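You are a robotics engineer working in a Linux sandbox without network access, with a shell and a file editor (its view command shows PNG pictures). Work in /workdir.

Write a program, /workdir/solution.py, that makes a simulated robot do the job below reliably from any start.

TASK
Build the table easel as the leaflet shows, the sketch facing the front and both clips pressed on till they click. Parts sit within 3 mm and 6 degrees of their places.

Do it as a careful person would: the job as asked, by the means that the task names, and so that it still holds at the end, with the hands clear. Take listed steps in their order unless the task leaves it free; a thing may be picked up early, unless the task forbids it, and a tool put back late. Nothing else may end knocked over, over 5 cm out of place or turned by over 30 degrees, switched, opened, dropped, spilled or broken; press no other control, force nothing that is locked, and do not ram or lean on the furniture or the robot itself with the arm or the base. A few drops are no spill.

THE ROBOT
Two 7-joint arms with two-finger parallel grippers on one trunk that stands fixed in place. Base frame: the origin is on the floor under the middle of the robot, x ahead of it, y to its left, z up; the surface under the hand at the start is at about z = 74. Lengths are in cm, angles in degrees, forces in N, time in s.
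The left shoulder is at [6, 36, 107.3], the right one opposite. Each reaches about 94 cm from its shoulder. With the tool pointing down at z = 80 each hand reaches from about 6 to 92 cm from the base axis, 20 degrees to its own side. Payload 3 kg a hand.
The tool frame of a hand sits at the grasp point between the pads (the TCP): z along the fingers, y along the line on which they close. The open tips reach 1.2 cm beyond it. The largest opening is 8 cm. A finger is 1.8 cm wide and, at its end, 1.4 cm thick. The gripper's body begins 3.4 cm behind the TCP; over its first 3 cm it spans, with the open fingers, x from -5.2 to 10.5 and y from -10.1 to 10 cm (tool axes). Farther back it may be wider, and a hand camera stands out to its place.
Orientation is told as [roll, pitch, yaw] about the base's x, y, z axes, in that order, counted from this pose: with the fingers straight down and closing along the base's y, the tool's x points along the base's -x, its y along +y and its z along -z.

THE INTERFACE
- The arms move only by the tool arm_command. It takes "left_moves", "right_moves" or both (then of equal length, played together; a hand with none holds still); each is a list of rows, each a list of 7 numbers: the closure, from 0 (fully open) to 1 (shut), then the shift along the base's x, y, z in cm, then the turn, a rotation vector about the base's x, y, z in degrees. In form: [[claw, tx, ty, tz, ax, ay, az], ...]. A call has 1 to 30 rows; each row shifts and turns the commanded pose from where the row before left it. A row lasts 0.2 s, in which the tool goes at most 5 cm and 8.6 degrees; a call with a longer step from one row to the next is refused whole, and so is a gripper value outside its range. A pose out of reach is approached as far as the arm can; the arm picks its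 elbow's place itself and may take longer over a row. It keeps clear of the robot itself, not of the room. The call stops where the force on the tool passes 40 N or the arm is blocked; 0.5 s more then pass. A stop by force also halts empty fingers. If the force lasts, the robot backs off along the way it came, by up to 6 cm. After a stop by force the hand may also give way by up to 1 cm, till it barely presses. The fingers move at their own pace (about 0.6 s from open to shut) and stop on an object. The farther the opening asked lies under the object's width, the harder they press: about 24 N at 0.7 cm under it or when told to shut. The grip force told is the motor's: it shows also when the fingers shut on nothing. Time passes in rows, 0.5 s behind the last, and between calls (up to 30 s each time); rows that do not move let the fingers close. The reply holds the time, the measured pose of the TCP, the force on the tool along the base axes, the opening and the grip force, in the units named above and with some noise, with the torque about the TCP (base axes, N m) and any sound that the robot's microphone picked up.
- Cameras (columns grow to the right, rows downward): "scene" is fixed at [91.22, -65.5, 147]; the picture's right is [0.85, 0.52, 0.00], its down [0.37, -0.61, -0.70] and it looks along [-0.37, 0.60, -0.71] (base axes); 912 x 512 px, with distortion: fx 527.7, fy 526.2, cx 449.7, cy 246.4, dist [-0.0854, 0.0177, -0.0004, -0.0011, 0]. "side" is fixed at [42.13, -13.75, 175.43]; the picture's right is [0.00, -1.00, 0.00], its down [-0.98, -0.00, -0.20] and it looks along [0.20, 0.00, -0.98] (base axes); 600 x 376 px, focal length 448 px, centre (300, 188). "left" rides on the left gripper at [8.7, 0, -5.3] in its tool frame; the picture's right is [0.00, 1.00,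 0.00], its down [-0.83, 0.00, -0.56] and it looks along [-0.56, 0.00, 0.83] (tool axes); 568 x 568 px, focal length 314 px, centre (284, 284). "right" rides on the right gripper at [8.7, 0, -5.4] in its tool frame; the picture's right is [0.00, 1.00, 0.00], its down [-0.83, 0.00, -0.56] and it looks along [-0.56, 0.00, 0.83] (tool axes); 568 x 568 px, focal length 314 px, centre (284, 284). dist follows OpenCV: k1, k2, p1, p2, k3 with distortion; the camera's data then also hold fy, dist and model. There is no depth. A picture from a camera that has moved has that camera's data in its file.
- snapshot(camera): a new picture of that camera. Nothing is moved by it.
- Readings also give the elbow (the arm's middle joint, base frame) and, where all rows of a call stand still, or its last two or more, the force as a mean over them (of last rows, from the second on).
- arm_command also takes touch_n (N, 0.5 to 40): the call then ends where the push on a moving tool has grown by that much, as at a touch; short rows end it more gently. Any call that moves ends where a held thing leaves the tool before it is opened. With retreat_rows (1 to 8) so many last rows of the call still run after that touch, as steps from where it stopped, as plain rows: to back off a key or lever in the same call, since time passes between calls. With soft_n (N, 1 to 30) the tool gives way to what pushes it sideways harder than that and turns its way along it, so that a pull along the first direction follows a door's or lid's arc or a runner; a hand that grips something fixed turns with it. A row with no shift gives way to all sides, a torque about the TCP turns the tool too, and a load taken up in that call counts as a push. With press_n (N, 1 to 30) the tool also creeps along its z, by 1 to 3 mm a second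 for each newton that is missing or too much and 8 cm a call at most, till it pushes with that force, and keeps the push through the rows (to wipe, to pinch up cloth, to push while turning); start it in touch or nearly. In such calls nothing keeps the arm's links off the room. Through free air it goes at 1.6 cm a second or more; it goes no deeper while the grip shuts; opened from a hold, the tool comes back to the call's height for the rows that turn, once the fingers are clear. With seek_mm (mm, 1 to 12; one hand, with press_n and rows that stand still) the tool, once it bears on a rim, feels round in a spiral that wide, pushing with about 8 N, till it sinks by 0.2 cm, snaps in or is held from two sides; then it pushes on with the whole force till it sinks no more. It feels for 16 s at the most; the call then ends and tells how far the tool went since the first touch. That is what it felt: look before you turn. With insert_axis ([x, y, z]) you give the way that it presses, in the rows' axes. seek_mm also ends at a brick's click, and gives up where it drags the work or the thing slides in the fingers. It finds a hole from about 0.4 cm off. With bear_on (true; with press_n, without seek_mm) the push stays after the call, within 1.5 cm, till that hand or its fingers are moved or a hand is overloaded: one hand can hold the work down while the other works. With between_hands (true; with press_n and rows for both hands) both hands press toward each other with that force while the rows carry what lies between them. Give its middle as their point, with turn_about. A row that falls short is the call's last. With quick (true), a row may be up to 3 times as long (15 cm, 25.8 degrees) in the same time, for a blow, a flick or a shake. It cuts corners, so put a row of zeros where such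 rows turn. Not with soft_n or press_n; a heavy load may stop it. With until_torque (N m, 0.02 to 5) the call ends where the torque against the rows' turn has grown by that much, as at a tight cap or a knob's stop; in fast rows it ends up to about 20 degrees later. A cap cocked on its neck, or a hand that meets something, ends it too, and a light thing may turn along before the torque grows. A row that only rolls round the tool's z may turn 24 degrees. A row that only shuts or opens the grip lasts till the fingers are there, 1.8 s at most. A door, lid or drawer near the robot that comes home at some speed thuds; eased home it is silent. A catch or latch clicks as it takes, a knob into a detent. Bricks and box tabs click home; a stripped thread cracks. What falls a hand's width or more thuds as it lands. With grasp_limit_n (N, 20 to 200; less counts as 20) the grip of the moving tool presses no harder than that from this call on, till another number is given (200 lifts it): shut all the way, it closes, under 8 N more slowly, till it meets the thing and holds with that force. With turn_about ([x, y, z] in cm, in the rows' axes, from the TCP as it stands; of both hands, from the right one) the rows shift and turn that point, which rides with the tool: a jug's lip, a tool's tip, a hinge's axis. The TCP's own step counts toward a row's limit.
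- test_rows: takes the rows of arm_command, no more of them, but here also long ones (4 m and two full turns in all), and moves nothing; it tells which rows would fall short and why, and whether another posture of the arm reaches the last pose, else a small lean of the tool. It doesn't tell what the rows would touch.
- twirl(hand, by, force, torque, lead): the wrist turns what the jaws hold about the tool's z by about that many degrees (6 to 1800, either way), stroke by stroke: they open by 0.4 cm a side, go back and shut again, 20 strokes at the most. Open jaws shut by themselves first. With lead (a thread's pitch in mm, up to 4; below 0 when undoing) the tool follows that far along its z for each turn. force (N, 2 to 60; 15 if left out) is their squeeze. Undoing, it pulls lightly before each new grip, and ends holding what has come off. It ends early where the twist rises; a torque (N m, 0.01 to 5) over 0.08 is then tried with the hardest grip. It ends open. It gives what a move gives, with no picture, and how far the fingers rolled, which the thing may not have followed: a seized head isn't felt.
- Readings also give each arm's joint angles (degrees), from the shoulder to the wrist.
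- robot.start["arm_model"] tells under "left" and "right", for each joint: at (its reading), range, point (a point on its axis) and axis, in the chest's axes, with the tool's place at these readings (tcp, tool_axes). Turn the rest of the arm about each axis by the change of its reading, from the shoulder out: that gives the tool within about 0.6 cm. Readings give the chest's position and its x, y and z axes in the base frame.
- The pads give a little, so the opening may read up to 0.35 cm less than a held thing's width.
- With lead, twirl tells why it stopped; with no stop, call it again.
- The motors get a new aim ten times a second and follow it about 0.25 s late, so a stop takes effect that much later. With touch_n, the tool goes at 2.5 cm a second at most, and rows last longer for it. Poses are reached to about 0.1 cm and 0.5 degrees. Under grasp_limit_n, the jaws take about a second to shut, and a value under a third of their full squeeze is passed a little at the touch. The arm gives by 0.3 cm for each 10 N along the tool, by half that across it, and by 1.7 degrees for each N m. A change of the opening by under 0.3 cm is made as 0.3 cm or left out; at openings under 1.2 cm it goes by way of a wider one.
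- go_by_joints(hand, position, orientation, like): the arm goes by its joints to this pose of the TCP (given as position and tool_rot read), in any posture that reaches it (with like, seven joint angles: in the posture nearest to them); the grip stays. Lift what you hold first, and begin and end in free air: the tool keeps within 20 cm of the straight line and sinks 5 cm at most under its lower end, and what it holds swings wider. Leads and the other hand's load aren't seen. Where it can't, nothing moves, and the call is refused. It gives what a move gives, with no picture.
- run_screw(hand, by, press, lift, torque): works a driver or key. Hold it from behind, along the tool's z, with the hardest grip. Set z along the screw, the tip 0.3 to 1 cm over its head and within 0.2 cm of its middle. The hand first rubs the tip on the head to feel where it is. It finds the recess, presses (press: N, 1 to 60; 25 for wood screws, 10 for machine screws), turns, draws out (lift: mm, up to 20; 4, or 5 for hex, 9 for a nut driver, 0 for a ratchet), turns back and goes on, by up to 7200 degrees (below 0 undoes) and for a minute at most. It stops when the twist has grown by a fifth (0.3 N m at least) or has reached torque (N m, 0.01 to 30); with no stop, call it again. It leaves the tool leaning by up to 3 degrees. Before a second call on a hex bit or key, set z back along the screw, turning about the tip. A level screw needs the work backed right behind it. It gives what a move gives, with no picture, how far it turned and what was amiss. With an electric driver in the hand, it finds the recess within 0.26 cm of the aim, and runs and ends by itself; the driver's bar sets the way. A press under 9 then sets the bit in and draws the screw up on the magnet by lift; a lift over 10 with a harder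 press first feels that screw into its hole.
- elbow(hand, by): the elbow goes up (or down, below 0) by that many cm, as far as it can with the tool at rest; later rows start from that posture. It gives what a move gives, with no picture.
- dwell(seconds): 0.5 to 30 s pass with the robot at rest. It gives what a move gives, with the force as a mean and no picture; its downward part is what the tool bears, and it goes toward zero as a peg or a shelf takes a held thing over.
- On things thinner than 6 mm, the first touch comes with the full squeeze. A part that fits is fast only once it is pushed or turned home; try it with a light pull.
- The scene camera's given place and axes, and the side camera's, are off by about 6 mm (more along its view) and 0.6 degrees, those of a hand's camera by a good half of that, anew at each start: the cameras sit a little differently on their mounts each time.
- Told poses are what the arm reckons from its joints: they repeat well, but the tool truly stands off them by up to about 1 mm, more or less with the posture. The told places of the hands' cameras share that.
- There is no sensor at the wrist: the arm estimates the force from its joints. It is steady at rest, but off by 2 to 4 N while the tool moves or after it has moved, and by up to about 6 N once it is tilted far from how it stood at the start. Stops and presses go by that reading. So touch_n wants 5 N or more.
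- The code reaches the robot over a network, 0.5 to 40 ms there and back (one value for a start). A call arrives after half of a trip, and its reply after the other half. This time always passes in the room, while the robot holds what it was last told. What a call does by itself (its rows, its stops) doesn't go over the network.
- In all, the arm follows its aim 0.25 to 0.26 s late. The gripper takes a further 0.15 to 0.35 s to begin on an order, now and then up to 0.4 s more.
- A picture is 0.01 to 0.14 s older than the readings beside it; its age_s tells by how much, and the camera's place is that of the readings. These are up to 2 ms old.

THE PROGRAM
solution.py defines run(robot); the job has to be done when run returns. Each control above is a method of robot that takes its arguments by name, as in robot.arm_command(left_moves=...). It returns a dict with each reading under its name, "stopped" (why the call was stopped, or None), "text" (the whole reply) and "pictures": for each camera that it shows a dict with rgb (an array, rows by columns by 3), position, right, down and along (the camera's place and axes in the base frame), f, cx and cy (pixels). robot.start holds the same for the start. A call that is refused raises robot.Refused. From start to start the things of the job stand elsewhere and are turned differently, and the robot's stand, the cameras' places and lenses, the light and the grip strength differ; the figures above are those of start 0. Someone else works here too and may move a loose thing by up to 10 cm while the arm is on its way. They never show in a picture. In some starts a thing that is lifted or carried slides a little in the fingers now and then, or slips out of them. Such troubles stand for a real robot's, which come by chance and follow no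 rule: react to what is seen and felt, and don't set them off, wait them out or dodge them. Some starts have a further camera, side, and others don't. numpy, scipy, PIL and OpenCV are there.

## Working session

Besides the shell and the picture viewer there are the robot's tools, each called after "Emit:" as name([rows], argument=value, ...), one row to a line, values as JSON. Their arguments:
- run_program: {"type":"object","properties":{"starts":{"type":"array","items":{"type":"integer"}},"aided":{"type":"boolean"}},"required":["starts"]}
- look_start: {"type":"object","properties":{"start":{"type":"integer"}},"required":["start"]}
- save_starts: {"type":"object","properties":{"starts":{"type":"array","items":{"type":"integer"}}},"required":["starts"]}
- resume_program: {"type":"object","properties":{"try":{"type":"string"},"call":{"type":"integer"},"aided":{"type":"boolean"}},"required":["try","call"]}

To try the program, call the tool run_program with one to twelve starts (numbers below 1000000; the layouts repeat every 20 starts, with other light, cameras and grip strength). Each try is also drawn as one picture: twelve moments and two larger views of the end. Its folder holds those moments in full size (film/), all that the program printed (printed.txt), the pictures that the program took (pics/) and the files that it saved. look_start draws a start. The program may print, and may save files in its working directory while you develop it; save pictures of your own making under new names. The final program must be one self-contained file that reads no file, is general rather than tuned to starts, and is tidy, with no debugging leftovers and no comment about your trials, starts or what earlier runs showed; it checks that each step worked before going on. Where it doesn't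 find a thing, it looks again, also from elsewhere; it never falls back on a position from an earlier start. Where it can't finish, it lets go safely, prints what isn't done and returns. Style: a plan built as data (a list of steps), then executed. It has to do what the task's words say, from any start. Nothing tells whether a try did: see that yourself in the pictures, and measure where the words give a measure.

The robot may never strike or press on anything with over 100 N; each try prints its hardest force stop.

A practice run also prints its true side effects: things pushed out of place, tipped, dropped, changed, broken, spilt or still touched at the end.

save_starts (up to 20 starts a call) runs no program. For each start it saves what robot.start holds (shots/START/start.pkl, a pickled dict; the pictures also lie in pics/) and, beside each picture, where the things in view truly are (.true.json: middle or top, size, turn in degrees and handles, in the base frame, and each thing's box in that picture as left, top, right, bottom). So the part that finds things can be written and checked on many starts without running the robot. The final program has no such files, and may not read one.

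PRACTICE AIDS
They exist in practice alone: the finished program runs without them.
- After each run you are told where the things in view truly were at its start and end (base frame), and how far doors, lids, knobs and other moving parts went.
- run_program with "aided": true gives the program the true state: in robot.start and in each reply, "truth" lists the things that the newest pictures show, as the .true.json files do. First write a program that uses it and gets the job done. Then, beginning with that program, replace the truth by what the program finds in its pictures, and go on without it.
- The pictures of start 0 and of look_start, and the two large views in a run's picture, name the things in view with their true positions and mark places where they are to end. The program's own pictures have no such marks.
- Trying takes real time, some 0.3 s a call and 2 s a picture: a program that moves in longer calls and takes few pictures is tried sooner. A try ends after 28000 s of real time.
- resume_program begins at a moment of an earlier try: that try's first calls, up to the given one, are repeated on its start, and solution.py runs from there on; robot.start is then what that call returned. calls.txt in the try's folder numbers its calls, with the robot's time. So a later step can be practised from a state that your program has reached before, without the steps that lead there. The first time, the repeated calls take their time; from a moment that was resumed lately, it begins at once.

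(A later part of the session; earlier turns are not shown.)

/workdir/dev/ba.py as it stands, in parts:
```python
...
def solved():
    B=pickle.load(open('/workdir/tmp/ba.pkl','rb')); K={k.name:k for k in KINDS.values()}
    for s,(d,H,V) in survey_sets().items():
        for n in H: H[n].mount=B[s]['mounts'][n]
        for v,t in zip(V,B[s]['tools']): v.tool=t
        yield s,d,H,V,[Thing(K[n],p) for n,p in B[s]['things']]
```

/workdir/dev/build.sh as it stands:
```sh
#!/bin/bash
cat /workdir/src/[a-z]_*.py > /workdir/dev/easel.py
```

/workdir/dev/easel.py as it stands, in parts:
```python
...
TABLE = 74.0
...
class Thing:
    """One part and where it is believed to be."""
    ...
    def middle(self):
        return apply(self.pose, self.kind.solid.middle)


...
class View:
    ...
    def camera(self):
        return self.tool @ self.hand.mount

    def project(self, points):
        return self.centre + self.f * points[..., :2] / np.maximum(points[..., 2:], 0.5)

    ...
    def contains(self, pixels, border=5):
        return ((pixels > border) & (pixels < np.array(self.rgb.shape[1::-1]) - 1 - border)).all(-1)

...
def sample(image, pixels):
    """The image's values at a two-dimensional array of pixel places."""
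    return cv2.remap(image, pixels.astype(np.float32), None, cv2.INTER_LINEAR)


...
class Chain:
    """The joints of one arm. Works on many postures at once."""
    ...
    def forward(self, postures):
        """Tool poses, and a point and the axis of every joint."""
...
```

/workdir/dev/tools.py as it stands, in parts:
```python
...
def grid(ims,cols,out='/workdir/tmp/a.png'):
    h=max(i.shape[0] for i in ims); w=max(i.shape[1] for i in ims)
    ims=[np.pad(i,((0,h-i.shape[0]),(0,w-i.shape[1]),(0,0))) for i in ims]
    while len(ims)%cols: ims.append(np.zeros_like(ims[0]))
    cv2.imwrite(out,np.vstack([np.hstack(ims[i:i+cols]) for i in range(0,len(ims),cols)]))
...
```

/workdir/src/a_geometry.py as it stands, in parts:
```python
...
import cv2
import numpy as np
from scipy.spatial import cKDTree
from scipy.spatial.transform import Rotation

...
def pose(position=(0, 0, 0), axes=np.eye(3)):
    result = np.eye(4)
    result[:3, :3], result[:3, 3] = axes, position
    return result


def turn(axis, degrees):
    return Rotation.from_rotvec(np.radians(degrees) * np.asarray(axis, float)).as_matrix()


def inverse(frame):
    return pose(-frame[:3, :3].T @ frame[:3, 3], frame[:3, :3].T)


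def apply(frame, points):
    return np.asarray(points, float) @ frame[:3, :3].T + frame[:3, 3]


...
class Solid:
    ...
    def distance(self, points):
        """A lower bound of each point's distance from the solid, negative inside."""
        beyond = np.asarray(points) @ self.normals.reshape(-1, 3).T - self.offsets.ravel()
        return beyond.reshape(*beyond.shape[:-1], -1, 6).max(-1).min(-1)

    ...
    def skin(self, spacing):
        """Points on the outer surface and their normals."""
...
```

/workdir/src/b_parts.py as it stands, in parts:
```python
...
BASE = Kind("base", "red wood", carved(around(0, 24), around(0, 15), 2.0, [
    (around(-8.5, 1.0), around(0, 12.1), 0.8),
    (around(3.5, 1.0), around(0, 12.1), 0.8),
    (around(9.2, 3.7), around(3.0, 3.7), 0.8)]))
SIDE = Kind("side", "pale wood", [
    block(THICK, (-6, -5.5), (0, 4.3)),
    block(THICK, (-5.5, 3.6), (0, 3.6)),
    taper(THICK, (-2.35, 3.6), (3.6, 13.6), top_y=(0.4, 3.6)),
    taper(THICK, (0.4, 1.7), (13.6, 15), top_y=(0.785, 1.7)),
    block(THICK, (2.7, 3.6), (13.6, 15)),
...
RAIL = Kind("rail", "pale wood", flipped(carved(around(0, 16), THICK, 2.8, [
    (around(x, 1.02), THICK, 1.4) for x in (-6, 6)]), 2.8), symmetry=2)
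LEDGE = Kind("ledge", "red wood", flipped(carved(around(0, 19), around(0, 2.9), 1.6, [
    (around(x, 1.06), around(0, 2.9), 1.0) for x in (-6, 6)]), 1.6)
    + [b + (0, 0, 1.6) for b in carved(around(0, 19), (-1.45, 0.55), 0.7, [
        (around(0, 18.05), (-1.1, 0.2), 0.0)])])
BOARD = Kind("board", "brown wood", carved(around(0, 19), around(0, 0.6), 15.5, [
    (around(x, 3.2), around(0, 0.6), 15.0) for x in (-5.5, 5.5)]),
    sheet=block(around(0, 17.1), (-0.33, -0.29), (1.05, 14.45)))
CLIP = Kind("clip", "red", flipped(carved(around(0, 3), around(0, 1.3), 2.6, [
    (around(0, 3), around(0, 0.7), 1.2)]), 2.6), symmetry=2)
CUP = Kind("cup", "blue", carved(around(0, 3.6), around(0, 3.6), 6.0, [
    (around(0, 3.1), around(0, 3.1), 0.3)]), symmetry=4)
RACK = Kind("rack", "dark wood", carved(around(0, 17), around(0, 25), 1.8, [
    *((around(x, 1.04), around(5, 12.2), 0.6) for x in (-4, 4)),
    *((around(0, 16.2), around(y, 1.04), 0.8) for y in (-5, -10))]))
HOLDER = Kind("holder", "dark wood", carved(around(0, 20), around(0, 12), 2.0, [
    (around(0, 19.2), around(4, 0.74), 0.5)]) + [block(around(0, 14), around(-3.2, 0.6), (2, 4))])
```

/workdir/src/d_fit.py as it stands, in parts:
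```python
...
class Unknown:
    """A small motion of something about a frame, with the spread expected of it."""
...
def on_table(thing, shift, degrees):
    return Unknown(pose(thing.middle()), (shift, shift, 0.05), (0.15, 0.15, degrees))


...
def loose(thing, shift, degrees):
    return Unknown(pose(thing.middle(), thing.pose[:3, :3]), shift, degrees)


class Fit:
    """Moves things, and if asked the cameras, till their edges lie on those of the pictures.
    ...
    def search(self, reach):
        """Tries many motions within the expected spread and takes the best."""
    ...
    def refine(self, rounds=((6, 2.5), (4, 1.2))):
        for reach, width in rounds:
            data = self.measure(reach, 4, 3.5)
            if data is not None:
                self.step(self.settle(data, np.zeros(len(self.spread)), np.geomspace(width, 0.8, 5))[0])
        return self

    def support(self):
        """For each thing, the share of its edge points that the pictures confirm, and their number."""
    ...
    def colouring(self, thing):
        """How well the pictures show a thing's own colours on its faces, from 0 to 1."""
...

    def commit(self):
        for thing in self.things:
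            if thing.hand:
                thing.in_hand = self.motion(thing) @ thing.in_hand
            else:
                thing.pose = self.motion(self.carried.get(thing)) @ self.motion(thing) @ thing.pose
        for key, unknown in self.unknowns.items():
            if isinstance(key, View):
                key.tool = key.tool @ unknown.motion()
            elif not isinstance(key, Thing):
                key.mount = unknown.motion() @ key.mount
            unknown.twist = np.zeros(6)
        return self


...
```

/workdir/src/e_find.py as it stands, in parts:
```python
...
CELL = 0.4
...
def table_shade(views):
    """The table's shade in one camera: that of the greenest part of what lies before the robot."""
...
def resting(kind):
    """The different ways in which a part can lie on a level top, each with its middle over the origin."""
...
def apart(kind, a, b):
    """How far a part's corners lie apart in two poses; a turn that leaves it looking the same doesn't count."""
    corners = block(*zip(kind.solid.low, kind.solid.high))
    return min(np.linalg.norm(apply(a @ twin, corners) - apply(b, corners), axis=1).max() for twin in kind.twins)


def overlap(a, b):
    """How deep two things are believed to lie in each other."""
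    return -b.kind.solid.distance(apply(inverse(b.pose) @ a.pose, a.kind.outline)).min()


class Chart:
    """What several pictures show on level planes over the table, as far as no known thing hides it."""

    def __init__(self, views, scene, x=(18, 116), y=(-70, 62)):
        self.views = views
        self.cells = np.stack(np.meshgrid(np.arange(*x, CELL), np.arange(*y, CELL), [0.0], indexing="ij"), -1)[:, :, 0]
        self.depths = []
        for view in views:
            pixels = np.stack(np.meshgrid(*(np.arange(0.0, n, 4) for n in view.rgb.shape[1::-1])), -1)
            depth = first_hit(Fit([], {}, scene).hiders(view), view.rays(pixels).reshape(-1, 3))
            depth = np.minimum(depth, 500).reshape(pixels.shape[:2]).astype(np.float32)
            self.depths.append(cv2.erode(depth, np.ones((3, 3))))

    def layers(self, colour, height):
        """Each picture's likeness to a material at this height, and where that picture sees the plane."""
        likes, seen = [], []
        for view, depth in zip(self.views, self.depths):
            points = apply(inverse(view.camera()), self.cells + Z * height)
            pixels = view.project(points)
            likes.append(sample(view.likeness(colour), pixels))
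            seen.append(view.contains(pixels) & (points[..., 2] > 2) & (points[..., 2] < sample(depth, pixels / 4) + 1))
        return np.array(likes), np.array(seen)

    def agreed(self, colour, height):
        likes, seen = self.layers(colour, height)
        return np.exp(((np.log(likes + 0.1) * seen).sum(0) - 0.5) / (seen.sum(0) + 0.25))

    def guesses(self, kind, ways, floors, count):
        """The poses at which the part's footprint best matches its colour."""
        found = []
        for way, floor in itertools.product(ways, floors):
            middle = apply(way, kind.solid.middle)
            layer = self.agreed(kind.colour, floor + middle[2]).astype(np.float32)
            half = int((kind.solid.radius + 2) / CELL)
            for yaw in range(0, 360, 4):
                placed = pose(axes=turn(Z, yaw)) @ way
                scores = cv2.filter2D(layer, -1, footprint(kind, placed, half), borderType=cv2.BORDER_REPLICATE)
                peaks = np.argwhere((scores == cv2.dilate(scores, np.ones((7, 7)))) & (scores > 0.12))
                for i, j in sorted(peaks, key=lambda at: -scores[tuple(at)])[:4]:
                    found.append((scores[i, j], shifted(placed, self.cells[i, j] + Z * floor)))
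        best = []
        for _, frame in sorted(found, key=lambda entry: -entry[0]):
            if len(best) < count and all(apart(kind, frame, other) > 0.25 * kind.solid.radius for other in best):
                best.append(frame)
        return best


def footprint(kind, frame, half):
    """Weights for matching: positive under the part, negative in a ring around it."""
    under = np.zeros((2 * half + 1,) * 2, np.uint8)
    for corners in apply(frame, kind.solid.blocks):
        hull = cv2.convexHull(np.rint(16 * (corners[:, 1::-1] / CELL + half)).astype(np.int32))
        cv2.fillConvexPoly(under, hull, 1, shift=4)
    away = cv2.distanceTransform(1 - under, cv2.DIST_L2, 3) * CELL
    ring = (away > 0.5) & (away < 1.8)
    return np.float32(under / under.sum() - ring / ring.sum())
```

```bash
cd /workdir && cat >> src/b_parts.py <<'E'

# What the stands are made to hold, and where.
STORED = {
    RACK: [(SIDE, pose((x, 5, 0.6))) for x in (-4, 4)] + [(RAIL, pose((0, y, 0.8))) for y in (-5, -10)],
    HOLDER: [(BOARD, pose((0, 4, 0.5)))] + [(CLIP, pose((x, -3.2, 2.6))) for x in (-4, 4)],
}
E
python - <<'E'
p='/workdir/src/e_find.py'; s=open(p).read()
s=s.replace('''    def __init__(self, views, scene, x=(18, 116), y=(-70, 62)):
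        self.views = views
''','''    def __init__(self, views, scene, x=(18, 116), y=(-70, 62)):
        self.views, self.scene = views, scene
''')
s=s.replace('''        best = []
        for _, frame in sorted(found, key=lambda entry: -entry[0]):
            if len(best) < count and all(apart(kind, frame, other) > 0.25 * kind.solid.radius for other in best):
                best.append(frame)
        return best
''','''        best = []
        for _, frame in sorted(found, key=lambda entry: -entry[0]):
            if (all(apart(kind, frame, other) > 0.25 * kind.solid.radius for other in best)
                    and not crowded(Thing(kind, frame), self.scene, 0.3)):
                best.append(frame)
            if len(best) == count:
                break
        return best

    def backdrop(self):
        """Points that fill the leaflets, which lean back from the bare table, and the wall's distance."""
        bare = cv2.erode(np.uint8(self.agreed("table", TABLE) > 0.6), np.ones((3, 3)))
        pale = cv2.blur(np.float32(self.agreed("paper", TABLE) > 0.3), (5, 11)) > 0.5
        xs, ys = self.cells[:, 0, 0], self.cells[0, :, 1]
        rows = np.flatnonzero(bare.sum(0) * CELL > 5)
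        fronts = np.full(len(ys), np.inf)
        for row in rows:
            ground = np.flatnonzero(bare[:, row])
            behind = np.flatnonzero(pale[:, row] & (xs > xs[ground[5]] + 25))
            fronts[row] = xs[behind[0] if len(behind) else ground[-1]]
        wall = np.percentile(fronts[rows], 92)
        fronts = ndimage.minimum_filter(ndimage.median_filter(fronts, 7), 11) - 1.5
        points = [(x, y, TABLE + z) for y, front in zip(ys[::4], fronts[::4]) if front < wall - 5
                  for z in np.arange(0, 29, 1.6) for x in np.arange(front + z / 1.65, min(front + 22, wall), 2.5)]
        return np.reshape(points, (-1, 3)), wall
''')
a=s.index('def overlap'); b=s.index('class Chart')
s=s[:a]+'''def crowded(thing, scene, share):
    """Whether more than this share of a thing would lie in the bulk of another one."""
    for other in scene:
        points = apply(inverse(other.pose) @ thing.pose, thing.kind.skin[::7])
        if other.hand is None and (other.kind.solid.distance(points) < 0.05).mean() > share:
            return True
    return False


'''+s[b:]
s+='''

def mount_error(hand, cm, degrees):
    return Unknown(pose(hand.mount[:3, 3]), cm, degrees)


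def pixels_for(cm, thing, views):
    """How many pixels this length takes up at the thing, in the nearest picture."""
    return int(np.clip(max(cm * v.f / np.linalg.norm(v.camera()[:3, 3] - thing.middle()) for v in views), 8, 30))


def recognise(kind, guesses, views, scene, hands=()):
    """Fits a part at each guessed pose and gives the best fit; with hands, their cameras are adjusted too."""
    best = 0.0, None
    for frame in guesses:
        thing = Thing(kind, frame)
        load = {Thing(stored, frame @ seat): thing for stored, seat in STORED.get(kind, ()) if stored is not RAIL}
        unknowns = {thing: on_table(thing, 0.7, min(15, 30 / kind.solid.radius))}
        unknowns.update({hand: mount_error(hand, 0.35, 0.3) for hand in hands})
        fit = Fit(views, unknowns, scene, load).search(pixels_for(2.2, thing, views)).refine()
        if thing.kind is BOARD:
            fit = Fit(views, {thing: loose(thing, 0.2, (3, 1, 1))}, fit.commit().scene).search(18).refine()
        best = max(best, (fit.quality(thing), fit), key=lambda entry: entry[0])
    return best
'''
open(p,'w').write(s)
p='/workdir/src/d_fit.py'; s=open(p).read()
s=s.replace('''    def commit(self):''','''    def quality(self, thing):
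        share, count = self.support()[thing]
        return share * count / (count + 4) * self.colouring(thing)

    def commit(self):''')
open(p,'w').write(s)
p='/workdir/src/a_geometry.py'; s=open(p).read()
s=s.replace("import numpy as np\n","import numpy as np\nfrom scipy import ndimage\n")
open(p,'w').write(s)
E
dev/build.sh; cat > tmp/t1.py <<'E'
import sys; sys.path.insert(0,'/workdir/dev')
from ba import *
ims=[]
for s,d,H,V,T in solved():
    t0=time.time()
    for h in H.values(): h.table_shade=table_shade([v for v in V if v.hand is h]); h.true=h.mount; h.mount=h.told_mount.copy()
    scene=[]; out=[]
    for k in (BASE,RACK,HOLDER,SIDE,SIDE,BOARD,CLIP,CLIP,LEDGE,RAIL,RAIL,CUP):
        G=[t.pose@p@f for t in scene for kk,p in STORED.get(t.kind,()) if kk is k for f in ([np.eye(4)] if k.twins[1:] else [np.eye(4),pose(axes=turn(Z,180))])]
        G=[g for g in G if not crowded(Thing(k,g),[t for t in scene if t.kind is k],.3)]
        q,f=recognise(k,G,V,scene)
        if q<.6:
            q,f=recognise(k,Chart(V,scene).guesses(k,resting(k)[:2 if k is RAIL else 1],[TABLE],8),V,scene,H.values() if k is BASE else ())
        t=f.commit().things[0]; scene.append(t)
        e=min(apart(k,t.pose,x.pose) for x in T if x.kind is k); out.append(f"{k.name} {q:.2f}"+(f' ERR{e:.1f}' if e>.4 else ''))
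    P,wall=Chart(V,scene).backdrop()
    print(s,round(time.time()-t0,1),*out,'wall',round(wall,1),len(P))
    C=Chart(V,scene); im=np.clip(np.stack([C.agreed('paper',TABLE),C.agreed('table',TABLE),C.agreed('paper',TABLE)],-1)*200,0,255).astype(np.uint8)
    for p in P[P[:,2]<74.1]: im[int((p[0]-18)/CELL),int((p[1]+70)/CELL)]=(0,255,255)
    im[min(244,int((wall-18)/CELL))]=(0,0,255); im=im[::-1,::-1].copy(); cv2.putText(im,str(s),(5,20),0,.6,(0,255,255),2); ims.append(im)
grid(ims,5)
E
python tmp/t1.py
```

```text
0 13.8 base 0.94 rack 0.83 holder 0.84 side 0.92 side 0.83 board 0.85 clip 0.89 clip 0.86 ledge 0.82 rail 0.87 rail 0.83 cup 0.73 wall 107.6 5018
1 13.2 base 0.95 rack 0.86 holder 0.84 side 0.90 side 0.86 board 0.89 clip 0.89 clip 0.84 ledge 0.78 rail 0.91 rail 0.83 cup 0.75 wall 98.8 6522
3 12.6 base 0.93 rack 0.82 holder 0.80 side 0.90 side 0.84 board 0.92 clip 0.90 clip 0.90 ledge 0.89 rail 0.95 rail 0.93 ERR3.0 cup 0.87 wall 110.4 4369
4 11.8 base 0.94 rack 0.70 holder 0.90 side 0.86 side 0.86 board 0.72 clip 0.81 clip 0.78 ledge 0.75 rail 0.86 rail 0.89 cup 0.88 wall 98.8 6299
5 16.3 base 0.93 rack 0.77 holder 0.32 ERR55.8 side 0.86 side 0.78 board 0.05 ERR53.3 clip 0.29 ERR2.8 clip 0.27 ERR2.8 ledge 0.75 rail 0.87 rail 0.84 cup 0.75 wall 94.4 6689
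7 11.5 base 0.91 rack 0.65 holder 0.87 side 0.87 side 0.81 board 0.84 clip 0.84 clip 0.81 ledge 0.75 rail 0.92 rail 0.91 cup 0.77 wall 94.4 5472
8 11.6 base 0.89 rack 0.64 holder 0.85 side 0.87 side 0.82 board 0.93 clip 0.89 clip 0.88 ledge 0.85 rail 0.91 rail 0.90 cup 0.81 wall 113.2 6252
10 15.0 base 0.94 rack 0.63 holder 0.38 ERR68.2 side 0.85 side 0.83 board 0.30 ERR59.9 clip 0.32 ERR2.8 clip 0.30 ERR2.9 ledge 0.73 rail 0.91 rail 0.86 cup 0.79 wall 94.0 5851
11 11.8 base 0.93 rack 0.68 holder 0.82 side 0.89 side 0.87 board 0.90 clip 0.89 clip 0.81 ledge 0.76 rail 0.94 rail 0.88 cup 0.76 wall 109.1 5425
12 12.5 base 0.95 rack 0.64 holder 0.88 side 0.86 side 0.83 board 0.92 clip 0.88 clip 0.84 ledge 0.85 rail 0.94 rail 0.88 cup 0.84 wall 104.0 7104
2 13.3 base 0.93 rack 0.81 holder 0.90 side 0.89 side 0.83 board 0.83 clip 0.86 clip 0.84 ledge 0.88 rail 0.92 rail 0.89 cup 0.87 wall 104.0 6333
6 11.6 base 0.95 rack 0.73 holder 0.89 side 0.91 side 0.87 board 0.88 clip 0.86 clip 0.83 ledge 0.81 rail 0.87 rail 0.91 cup 0.85 wall 104.0 6508
9 11.2 base 0.92 rack 0.75 holder 0.92 side 0.88 side 0.82 board 0.88 clip 0.89 clip 0.87 ledge 0.77 rail 0.91 rail 0.92 cup 0.82 wall 98.8 5712
```

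View /workdir/tmp/a.png

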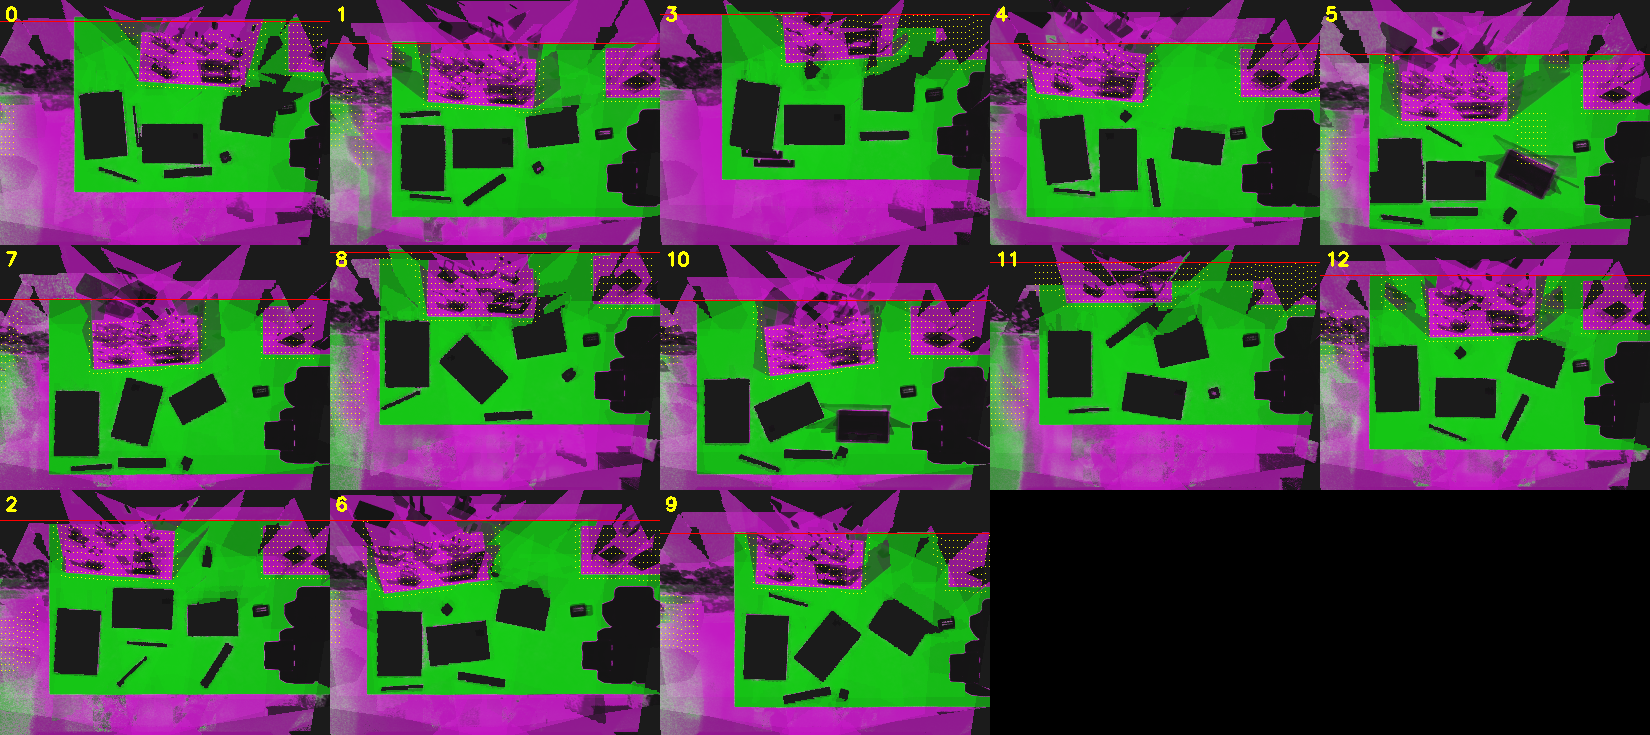

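```bash
cd /workdir && python - <<'E'
p='/workdir/src/e_find.py'; s=open(p).read()
a=s.index('    def layers(self'); b=s.index('    def guesses(self')
s=s[:a]+'''    def agreed(self, colour, height):
        """How well the pictures agree that each cell at this height is of this material.

        Bare table speaks more against it than another colour does, which may be something in front.
        """
        logs, count = -0.5, 0.25
        for view, depth in zip(self.views, self.depths):
            points = apply(inverse(view.camera()), self.cells + Z * height)
            pixels = view.project(points)
            seen = view.contains(pixels) & (points[..., 2] > 2) & (points[..., 2] < sample(depth, pixels / 4) + 1)
            likeness = np.maximum(view.likeness(colour), 0.3 - 0.22 * view.likeness("table"))
            logs, count = logs + seen * np.log(sample(likeness, pixels)), count + seen
        return np.exp(logs / count)

'''+s[b:]
s=s.replace('''        bare = cv2.erode(np.uint8(self.agreed("table", TABLE) > 0.6), np.ones((3, 3)))
        pale = cv2.blur(np.float32(self.agreed("paper", TABLE) > 0.3), (5, 11)) > 0.5
''','''        patches, _ = ndimage.label(ndimage.binary_erosion(self.agreed("table", TABLE) > 0.62))
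        central = patches[:, np.abs(self.cells[0, :, 1]) < 25]
        bare = np.isin(patches, np.flatnonzero(np.bincount(central.ravel()) * CELL ** 2 > 20)) & (patches > 0)
        pale = cv2.blur(np.float32(self.agreed("paper", TABLE) > 0.4), (5, 11)) > 0.5
''')
open(p,'w').write(s)
E
dev/build.sh; python tmp/t1.py
```

```text
/workdir/dev/easel.py:646: RuntimeWarning: divide by zero encountered in log
  logs, count = logs + seen * np.log(sample(likeness, pixels)), count + seen
/workdir/dev/easel.py:646: RuntimeWarning: invalid value encountered in multiply
  logs, count = logs + seen * np.log(sample(likeness, pixels)), count + seen
Traceback (most recent call last):
  File "/workdir/tmp/t1.py", line 14, in <module>
    t=f.commit().things[0]; scene.append(t)
      ^^^^^^^^
AttributeError: 'NoneType' object has no attribute 'commit'
```

View /workdir/tmp/a.png

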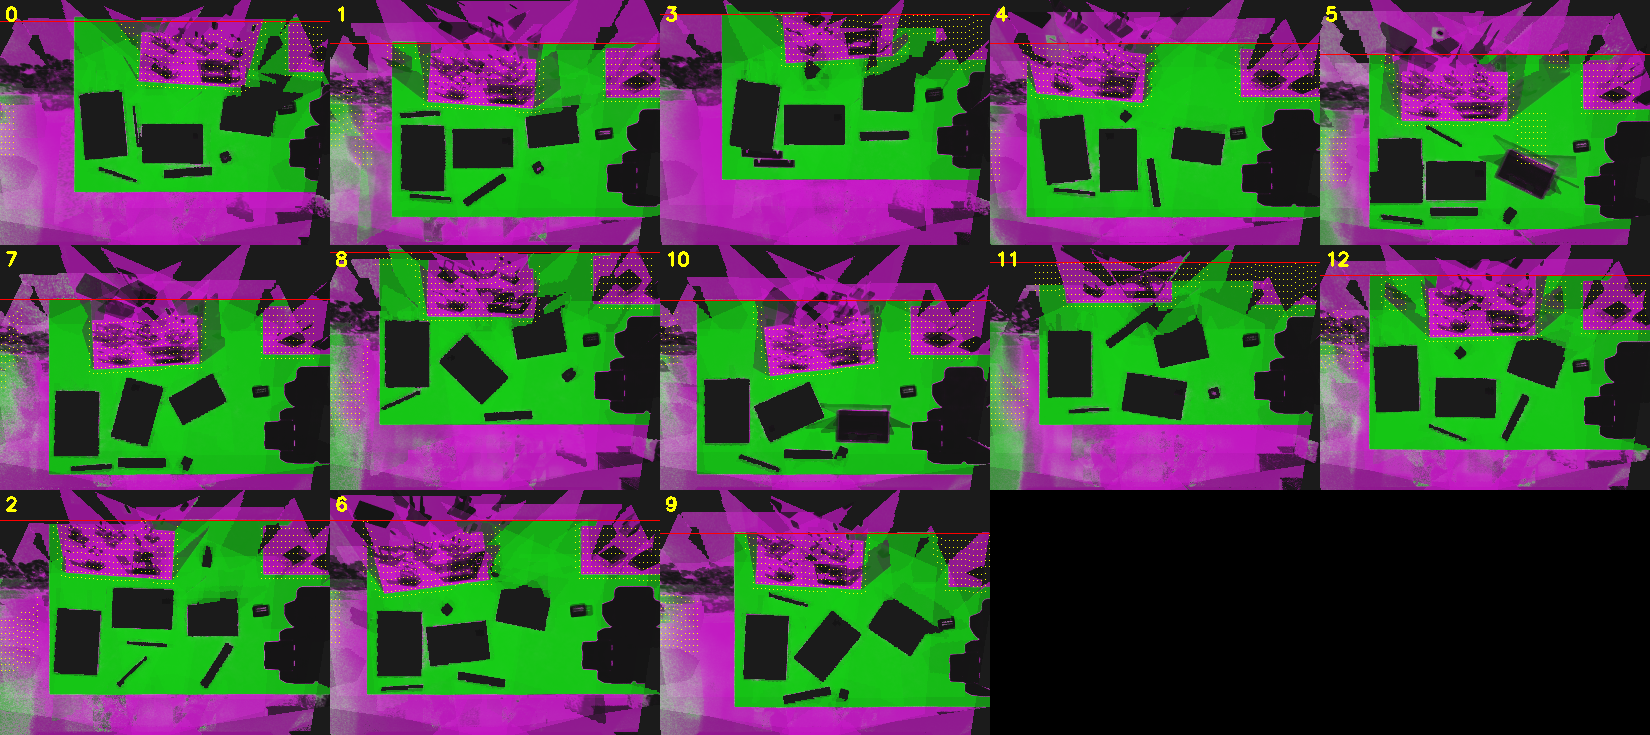

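```bash
cd /workdir && sed -i 's/seen \* np.log(sample(likeness, pixels))/seen * sample(np.log(likeness), pixels)/' src/e_find.py && dev/build.sh; sed -i 's/,len(P))/,len(P),P[:,1].max().round(),P[:,0].min().round())/' tmp/t1.py; python tmp/t1.py
```

```text
0 13.7 base 0.94 rack 0.83 holder 0.84 side 0.92 side 0.83 board 0.85 clip 0.88 clip 0.87 ledge 0.82 rail 0.87 rail 0.83 cup 0.73 wall 108.2 4674 13.0 80.0
1 12.8 base 0.95 rack 0.86 holder 0.84 side 0.90 side 0.86 board 0.89 clip 0.89 clip 0.84 ledge 0.78 rail 0.91 rail 0.83 cup 0.75 wall 99.2 4950 24.0 71.0
3 12.7 base 0.93 rack 0.82 holder 0.80 side 0.90 side 0.84 board 0.92 clip 0.90 clip 0.90 ledge 0.90 rail 0.95 rail 0.93 ERR3.0 cup 0.87 wall 110.4 4210 16.0 87.0
4 11.9 base 0.93 rack 0.70 holder 0.90 side 0.85 side 0.81 board 0.71 clip 0.80 clip 0.76 ledge 0.74 rail 0.86 rail 0.89 cup 0.88 wall 98.8 5725 48.0 73.0
5 13.2 base 0.93 rack 0.77 holder 0.77 side 0.86 side 0.78 board 0.63 clip 0.86 clip 0.83 ledge 0.75 rail 0.87 rail 0.84 cup 0.75 wall 94.4 4730 31.0 66.0
7 11.4 base 0.91 rack 0.65 holder 0.87 side 0.87 side 0.81 board 0.84 clip 0.84 clip 0.81 ledge 0.75 rail 0.92 rail 0.91 cup 0.77 wall 94.4 4840 26.0 65.0
8 11.0 base 0.89 rack 0.64 holder 0.85 side 0.87 side 0.82 board 0.93 clip 0.89 clip 0.88 ledge 0.85 rail 0.91 rail 0.90 cup 0.81 wall 113.8 5057 44.0 85.0
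10 11.1 base 0.94 rack 0.63 holder 0.85 side 0.83 side 0.82 board 0.88 clip 0.87 clip 0.86 ledge 0.73 rail 0.90 rail 0.86 cup 0.79 wall 94.0 5147 21.0 62.0
11 10.8 base 0.93 rack 0.68 holder 0.82 side 0.89 side 0.87 board 0.90 clip 0.89 clip 0.81 ledge 0.76 rail 0.94 rail 0.88 cup 0.76 wall 109.4 4398 44.0 88.0
12 10.8 base 0.95 rack 0.65 holder 0.88 side 0.86 side 0.84 board 0.92 clip 0.88 clip 0.84 ledge 0.85 rail 0.94 rail 0.88 cup 0.84 wall 104.0 5060 20.0 77.0
2 12.5 base 0.93 rack 0.81 holder 0.90 side 0.89 side 0.83 board 0.83 clip 0.86 clip 0.84 ledge 0.88 rail 0.92 rail 0.89 cup 0.87 wall 104.0 5238 40.0 78.0
6 11.2 base 0.95 rack 0.73 holder 0.89 side 0.91 side 0.87 board 0.88 clip 0.86 clip 0.83 ledge 0.81 rail 0.87 rail 0.91 cup 0.85 wall 104.0 5771 48.0 73.0
9 10.6 base 0.92 rack 0.75 holder 0.92 side 0.88 side 0.82 board 0.88 clip 0.89 clip 0.87 ledge 0.77 rail 0.91 rail 0.92 cup 0.82 wall 99.2 4569 24.0 75.0
```

```bash
cd /workdir && python - <<'E'
import sys; sys.path.insert(0,'dev')
from tools import *
d=pickle.load(open('runs/007_start0/spy.pkl','rb')); st=d['start']
print(st.keys()); m=st['arm_model']['left']; 
c=Chain(m,pose(st['chest position'],np.transpose(st['chest axes'])))
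T,P,A=c.forward(np.array([[0,0,0,90,0,90,0.]])); print(T[0].round(2)); print(P[0].round(1)); print(A[0].round(2)); print(c.low,c.high)
T,P,A=c.forward(np.array([st['left_joint angles']])); print(T[0,:3,3].round(2),st['left_position'],P[0].round(1),st['left_elbow'])
print([ (n,list(o.keys())) for _,n,k,o in d['calls'][:1]]); print(d['calls'][0][3]['text'])
E
```

```text
dict_keys(['stopped', 'text', 't', 'left_position', 'left_tool_rot', 'left_wrist_force', 'left_torque', 'left_finger_gap', 'left_grip_force', 'left_joint angles', 'left_elbow', 'right_position', 'right_tool_rot', 'right_wrist_force', 'right_torque', 'right_finger_gap', 'right_grip_force', 'right_joint angles', 'right_elbow', 'chest position', 'chest axes', 'truth', 'arm_model'])
[[ -1.    -0.    -0.    61.42]
 [ -0.     1.     0.    36.03]
 [  0.     0.    -1.   126.45]
 [  0.     0.     0.     1.  ]]
[[  6.   36.  107.3]
 [  6.   36.  107.3]
 [  6.   36.  138.9]
 [ 14.2  36.  138.9]
 [ 52.6  36.  147.1]
 [ 52.6  36.  147.1]
 [ 61.4  36.  136.4]]
[[ 0.  0. -1.]
 [-0.  1.  0.]
 [-0. -0. -1.]
 [-0.  1.  0.]
 [-1. -0.  0.]
 [-0.  1.  0.]
 [ 0. -0.  1.]]
[-164.  -99. -164.    6. -164.  -33. -209.] [164.  99. 164. 174. 164. 179. 119.]
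[ 55.5   18.78 100.73] [55.51, 18.83, 100.71] [[  6.   36.  107.3]
 [  6.   36.  107.3]
 [  6.1  36.  138.9]
 [ 13.9  33.3 138.9]
 [ 47.2  21.7 121.4]
 [ 47.2  21.7 121.4]
 [ 55.5  18.8 110.7]] [13.9, 33.29, 138.88]
[('arm_command', ['stopped', 'text', 't', 'left_position', 'left_tool_rot', 'left_wrist_force', 'left_torque', 'left_finger_gap', 'left_grip_force', 'left_joint angles', 'left_elbow', 'right_position', 'right_tool_rot', 'right_wrist_force', 'right_torque', 'right_finger_gap', 'right_grip_force', 'right_joint angles', 'right_elbow', "left joints allow a turn about the tool's z of", 'chest position', 'chest axes', 'truth'])]
t: 1.2
left_position: [55.45, 18.87, 113.02]
left_tool_rot: [-0.1, -0.1, 0.2]
left_wrist_force: [0.5, -0.6, -1.2]
left_torque: [0.01, -0.02, -0.17]
left_finger_gap: 7.99
left_grip_force: 0.0
left_joint angles: [14.2, -6.5, 4.7, 117.2, 0.6, 69.1, 18.8]
left_elbow: [10.3, 34.18, 139.59]
right_position: [46.76, -29.36, 102.75]
right_tool_rot: [0.0, 0.1, 0.1]
right_wrist_force: [1.0, -0.8, 0.4]
right_torque: [0.22, 0.15, -0.01]
right_finger_gap: 7.99
right_grip_force: 0.0
right_joint angles: [4.6, -20.3, 4.6, 146.9, 2.0, 53.5, 7.6]
right_elbow: [2.7, -35.6, 139.79]
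left joints allow a turn about the tool's z of: [230.0, -100.0]
chest position: [0.0, 0.01, 107.3]
chest axes: [[1.0, 0.0, -0.0001], [0.0, 1.0, 0.0], [0.0001, 0.0, 1.0]]
```

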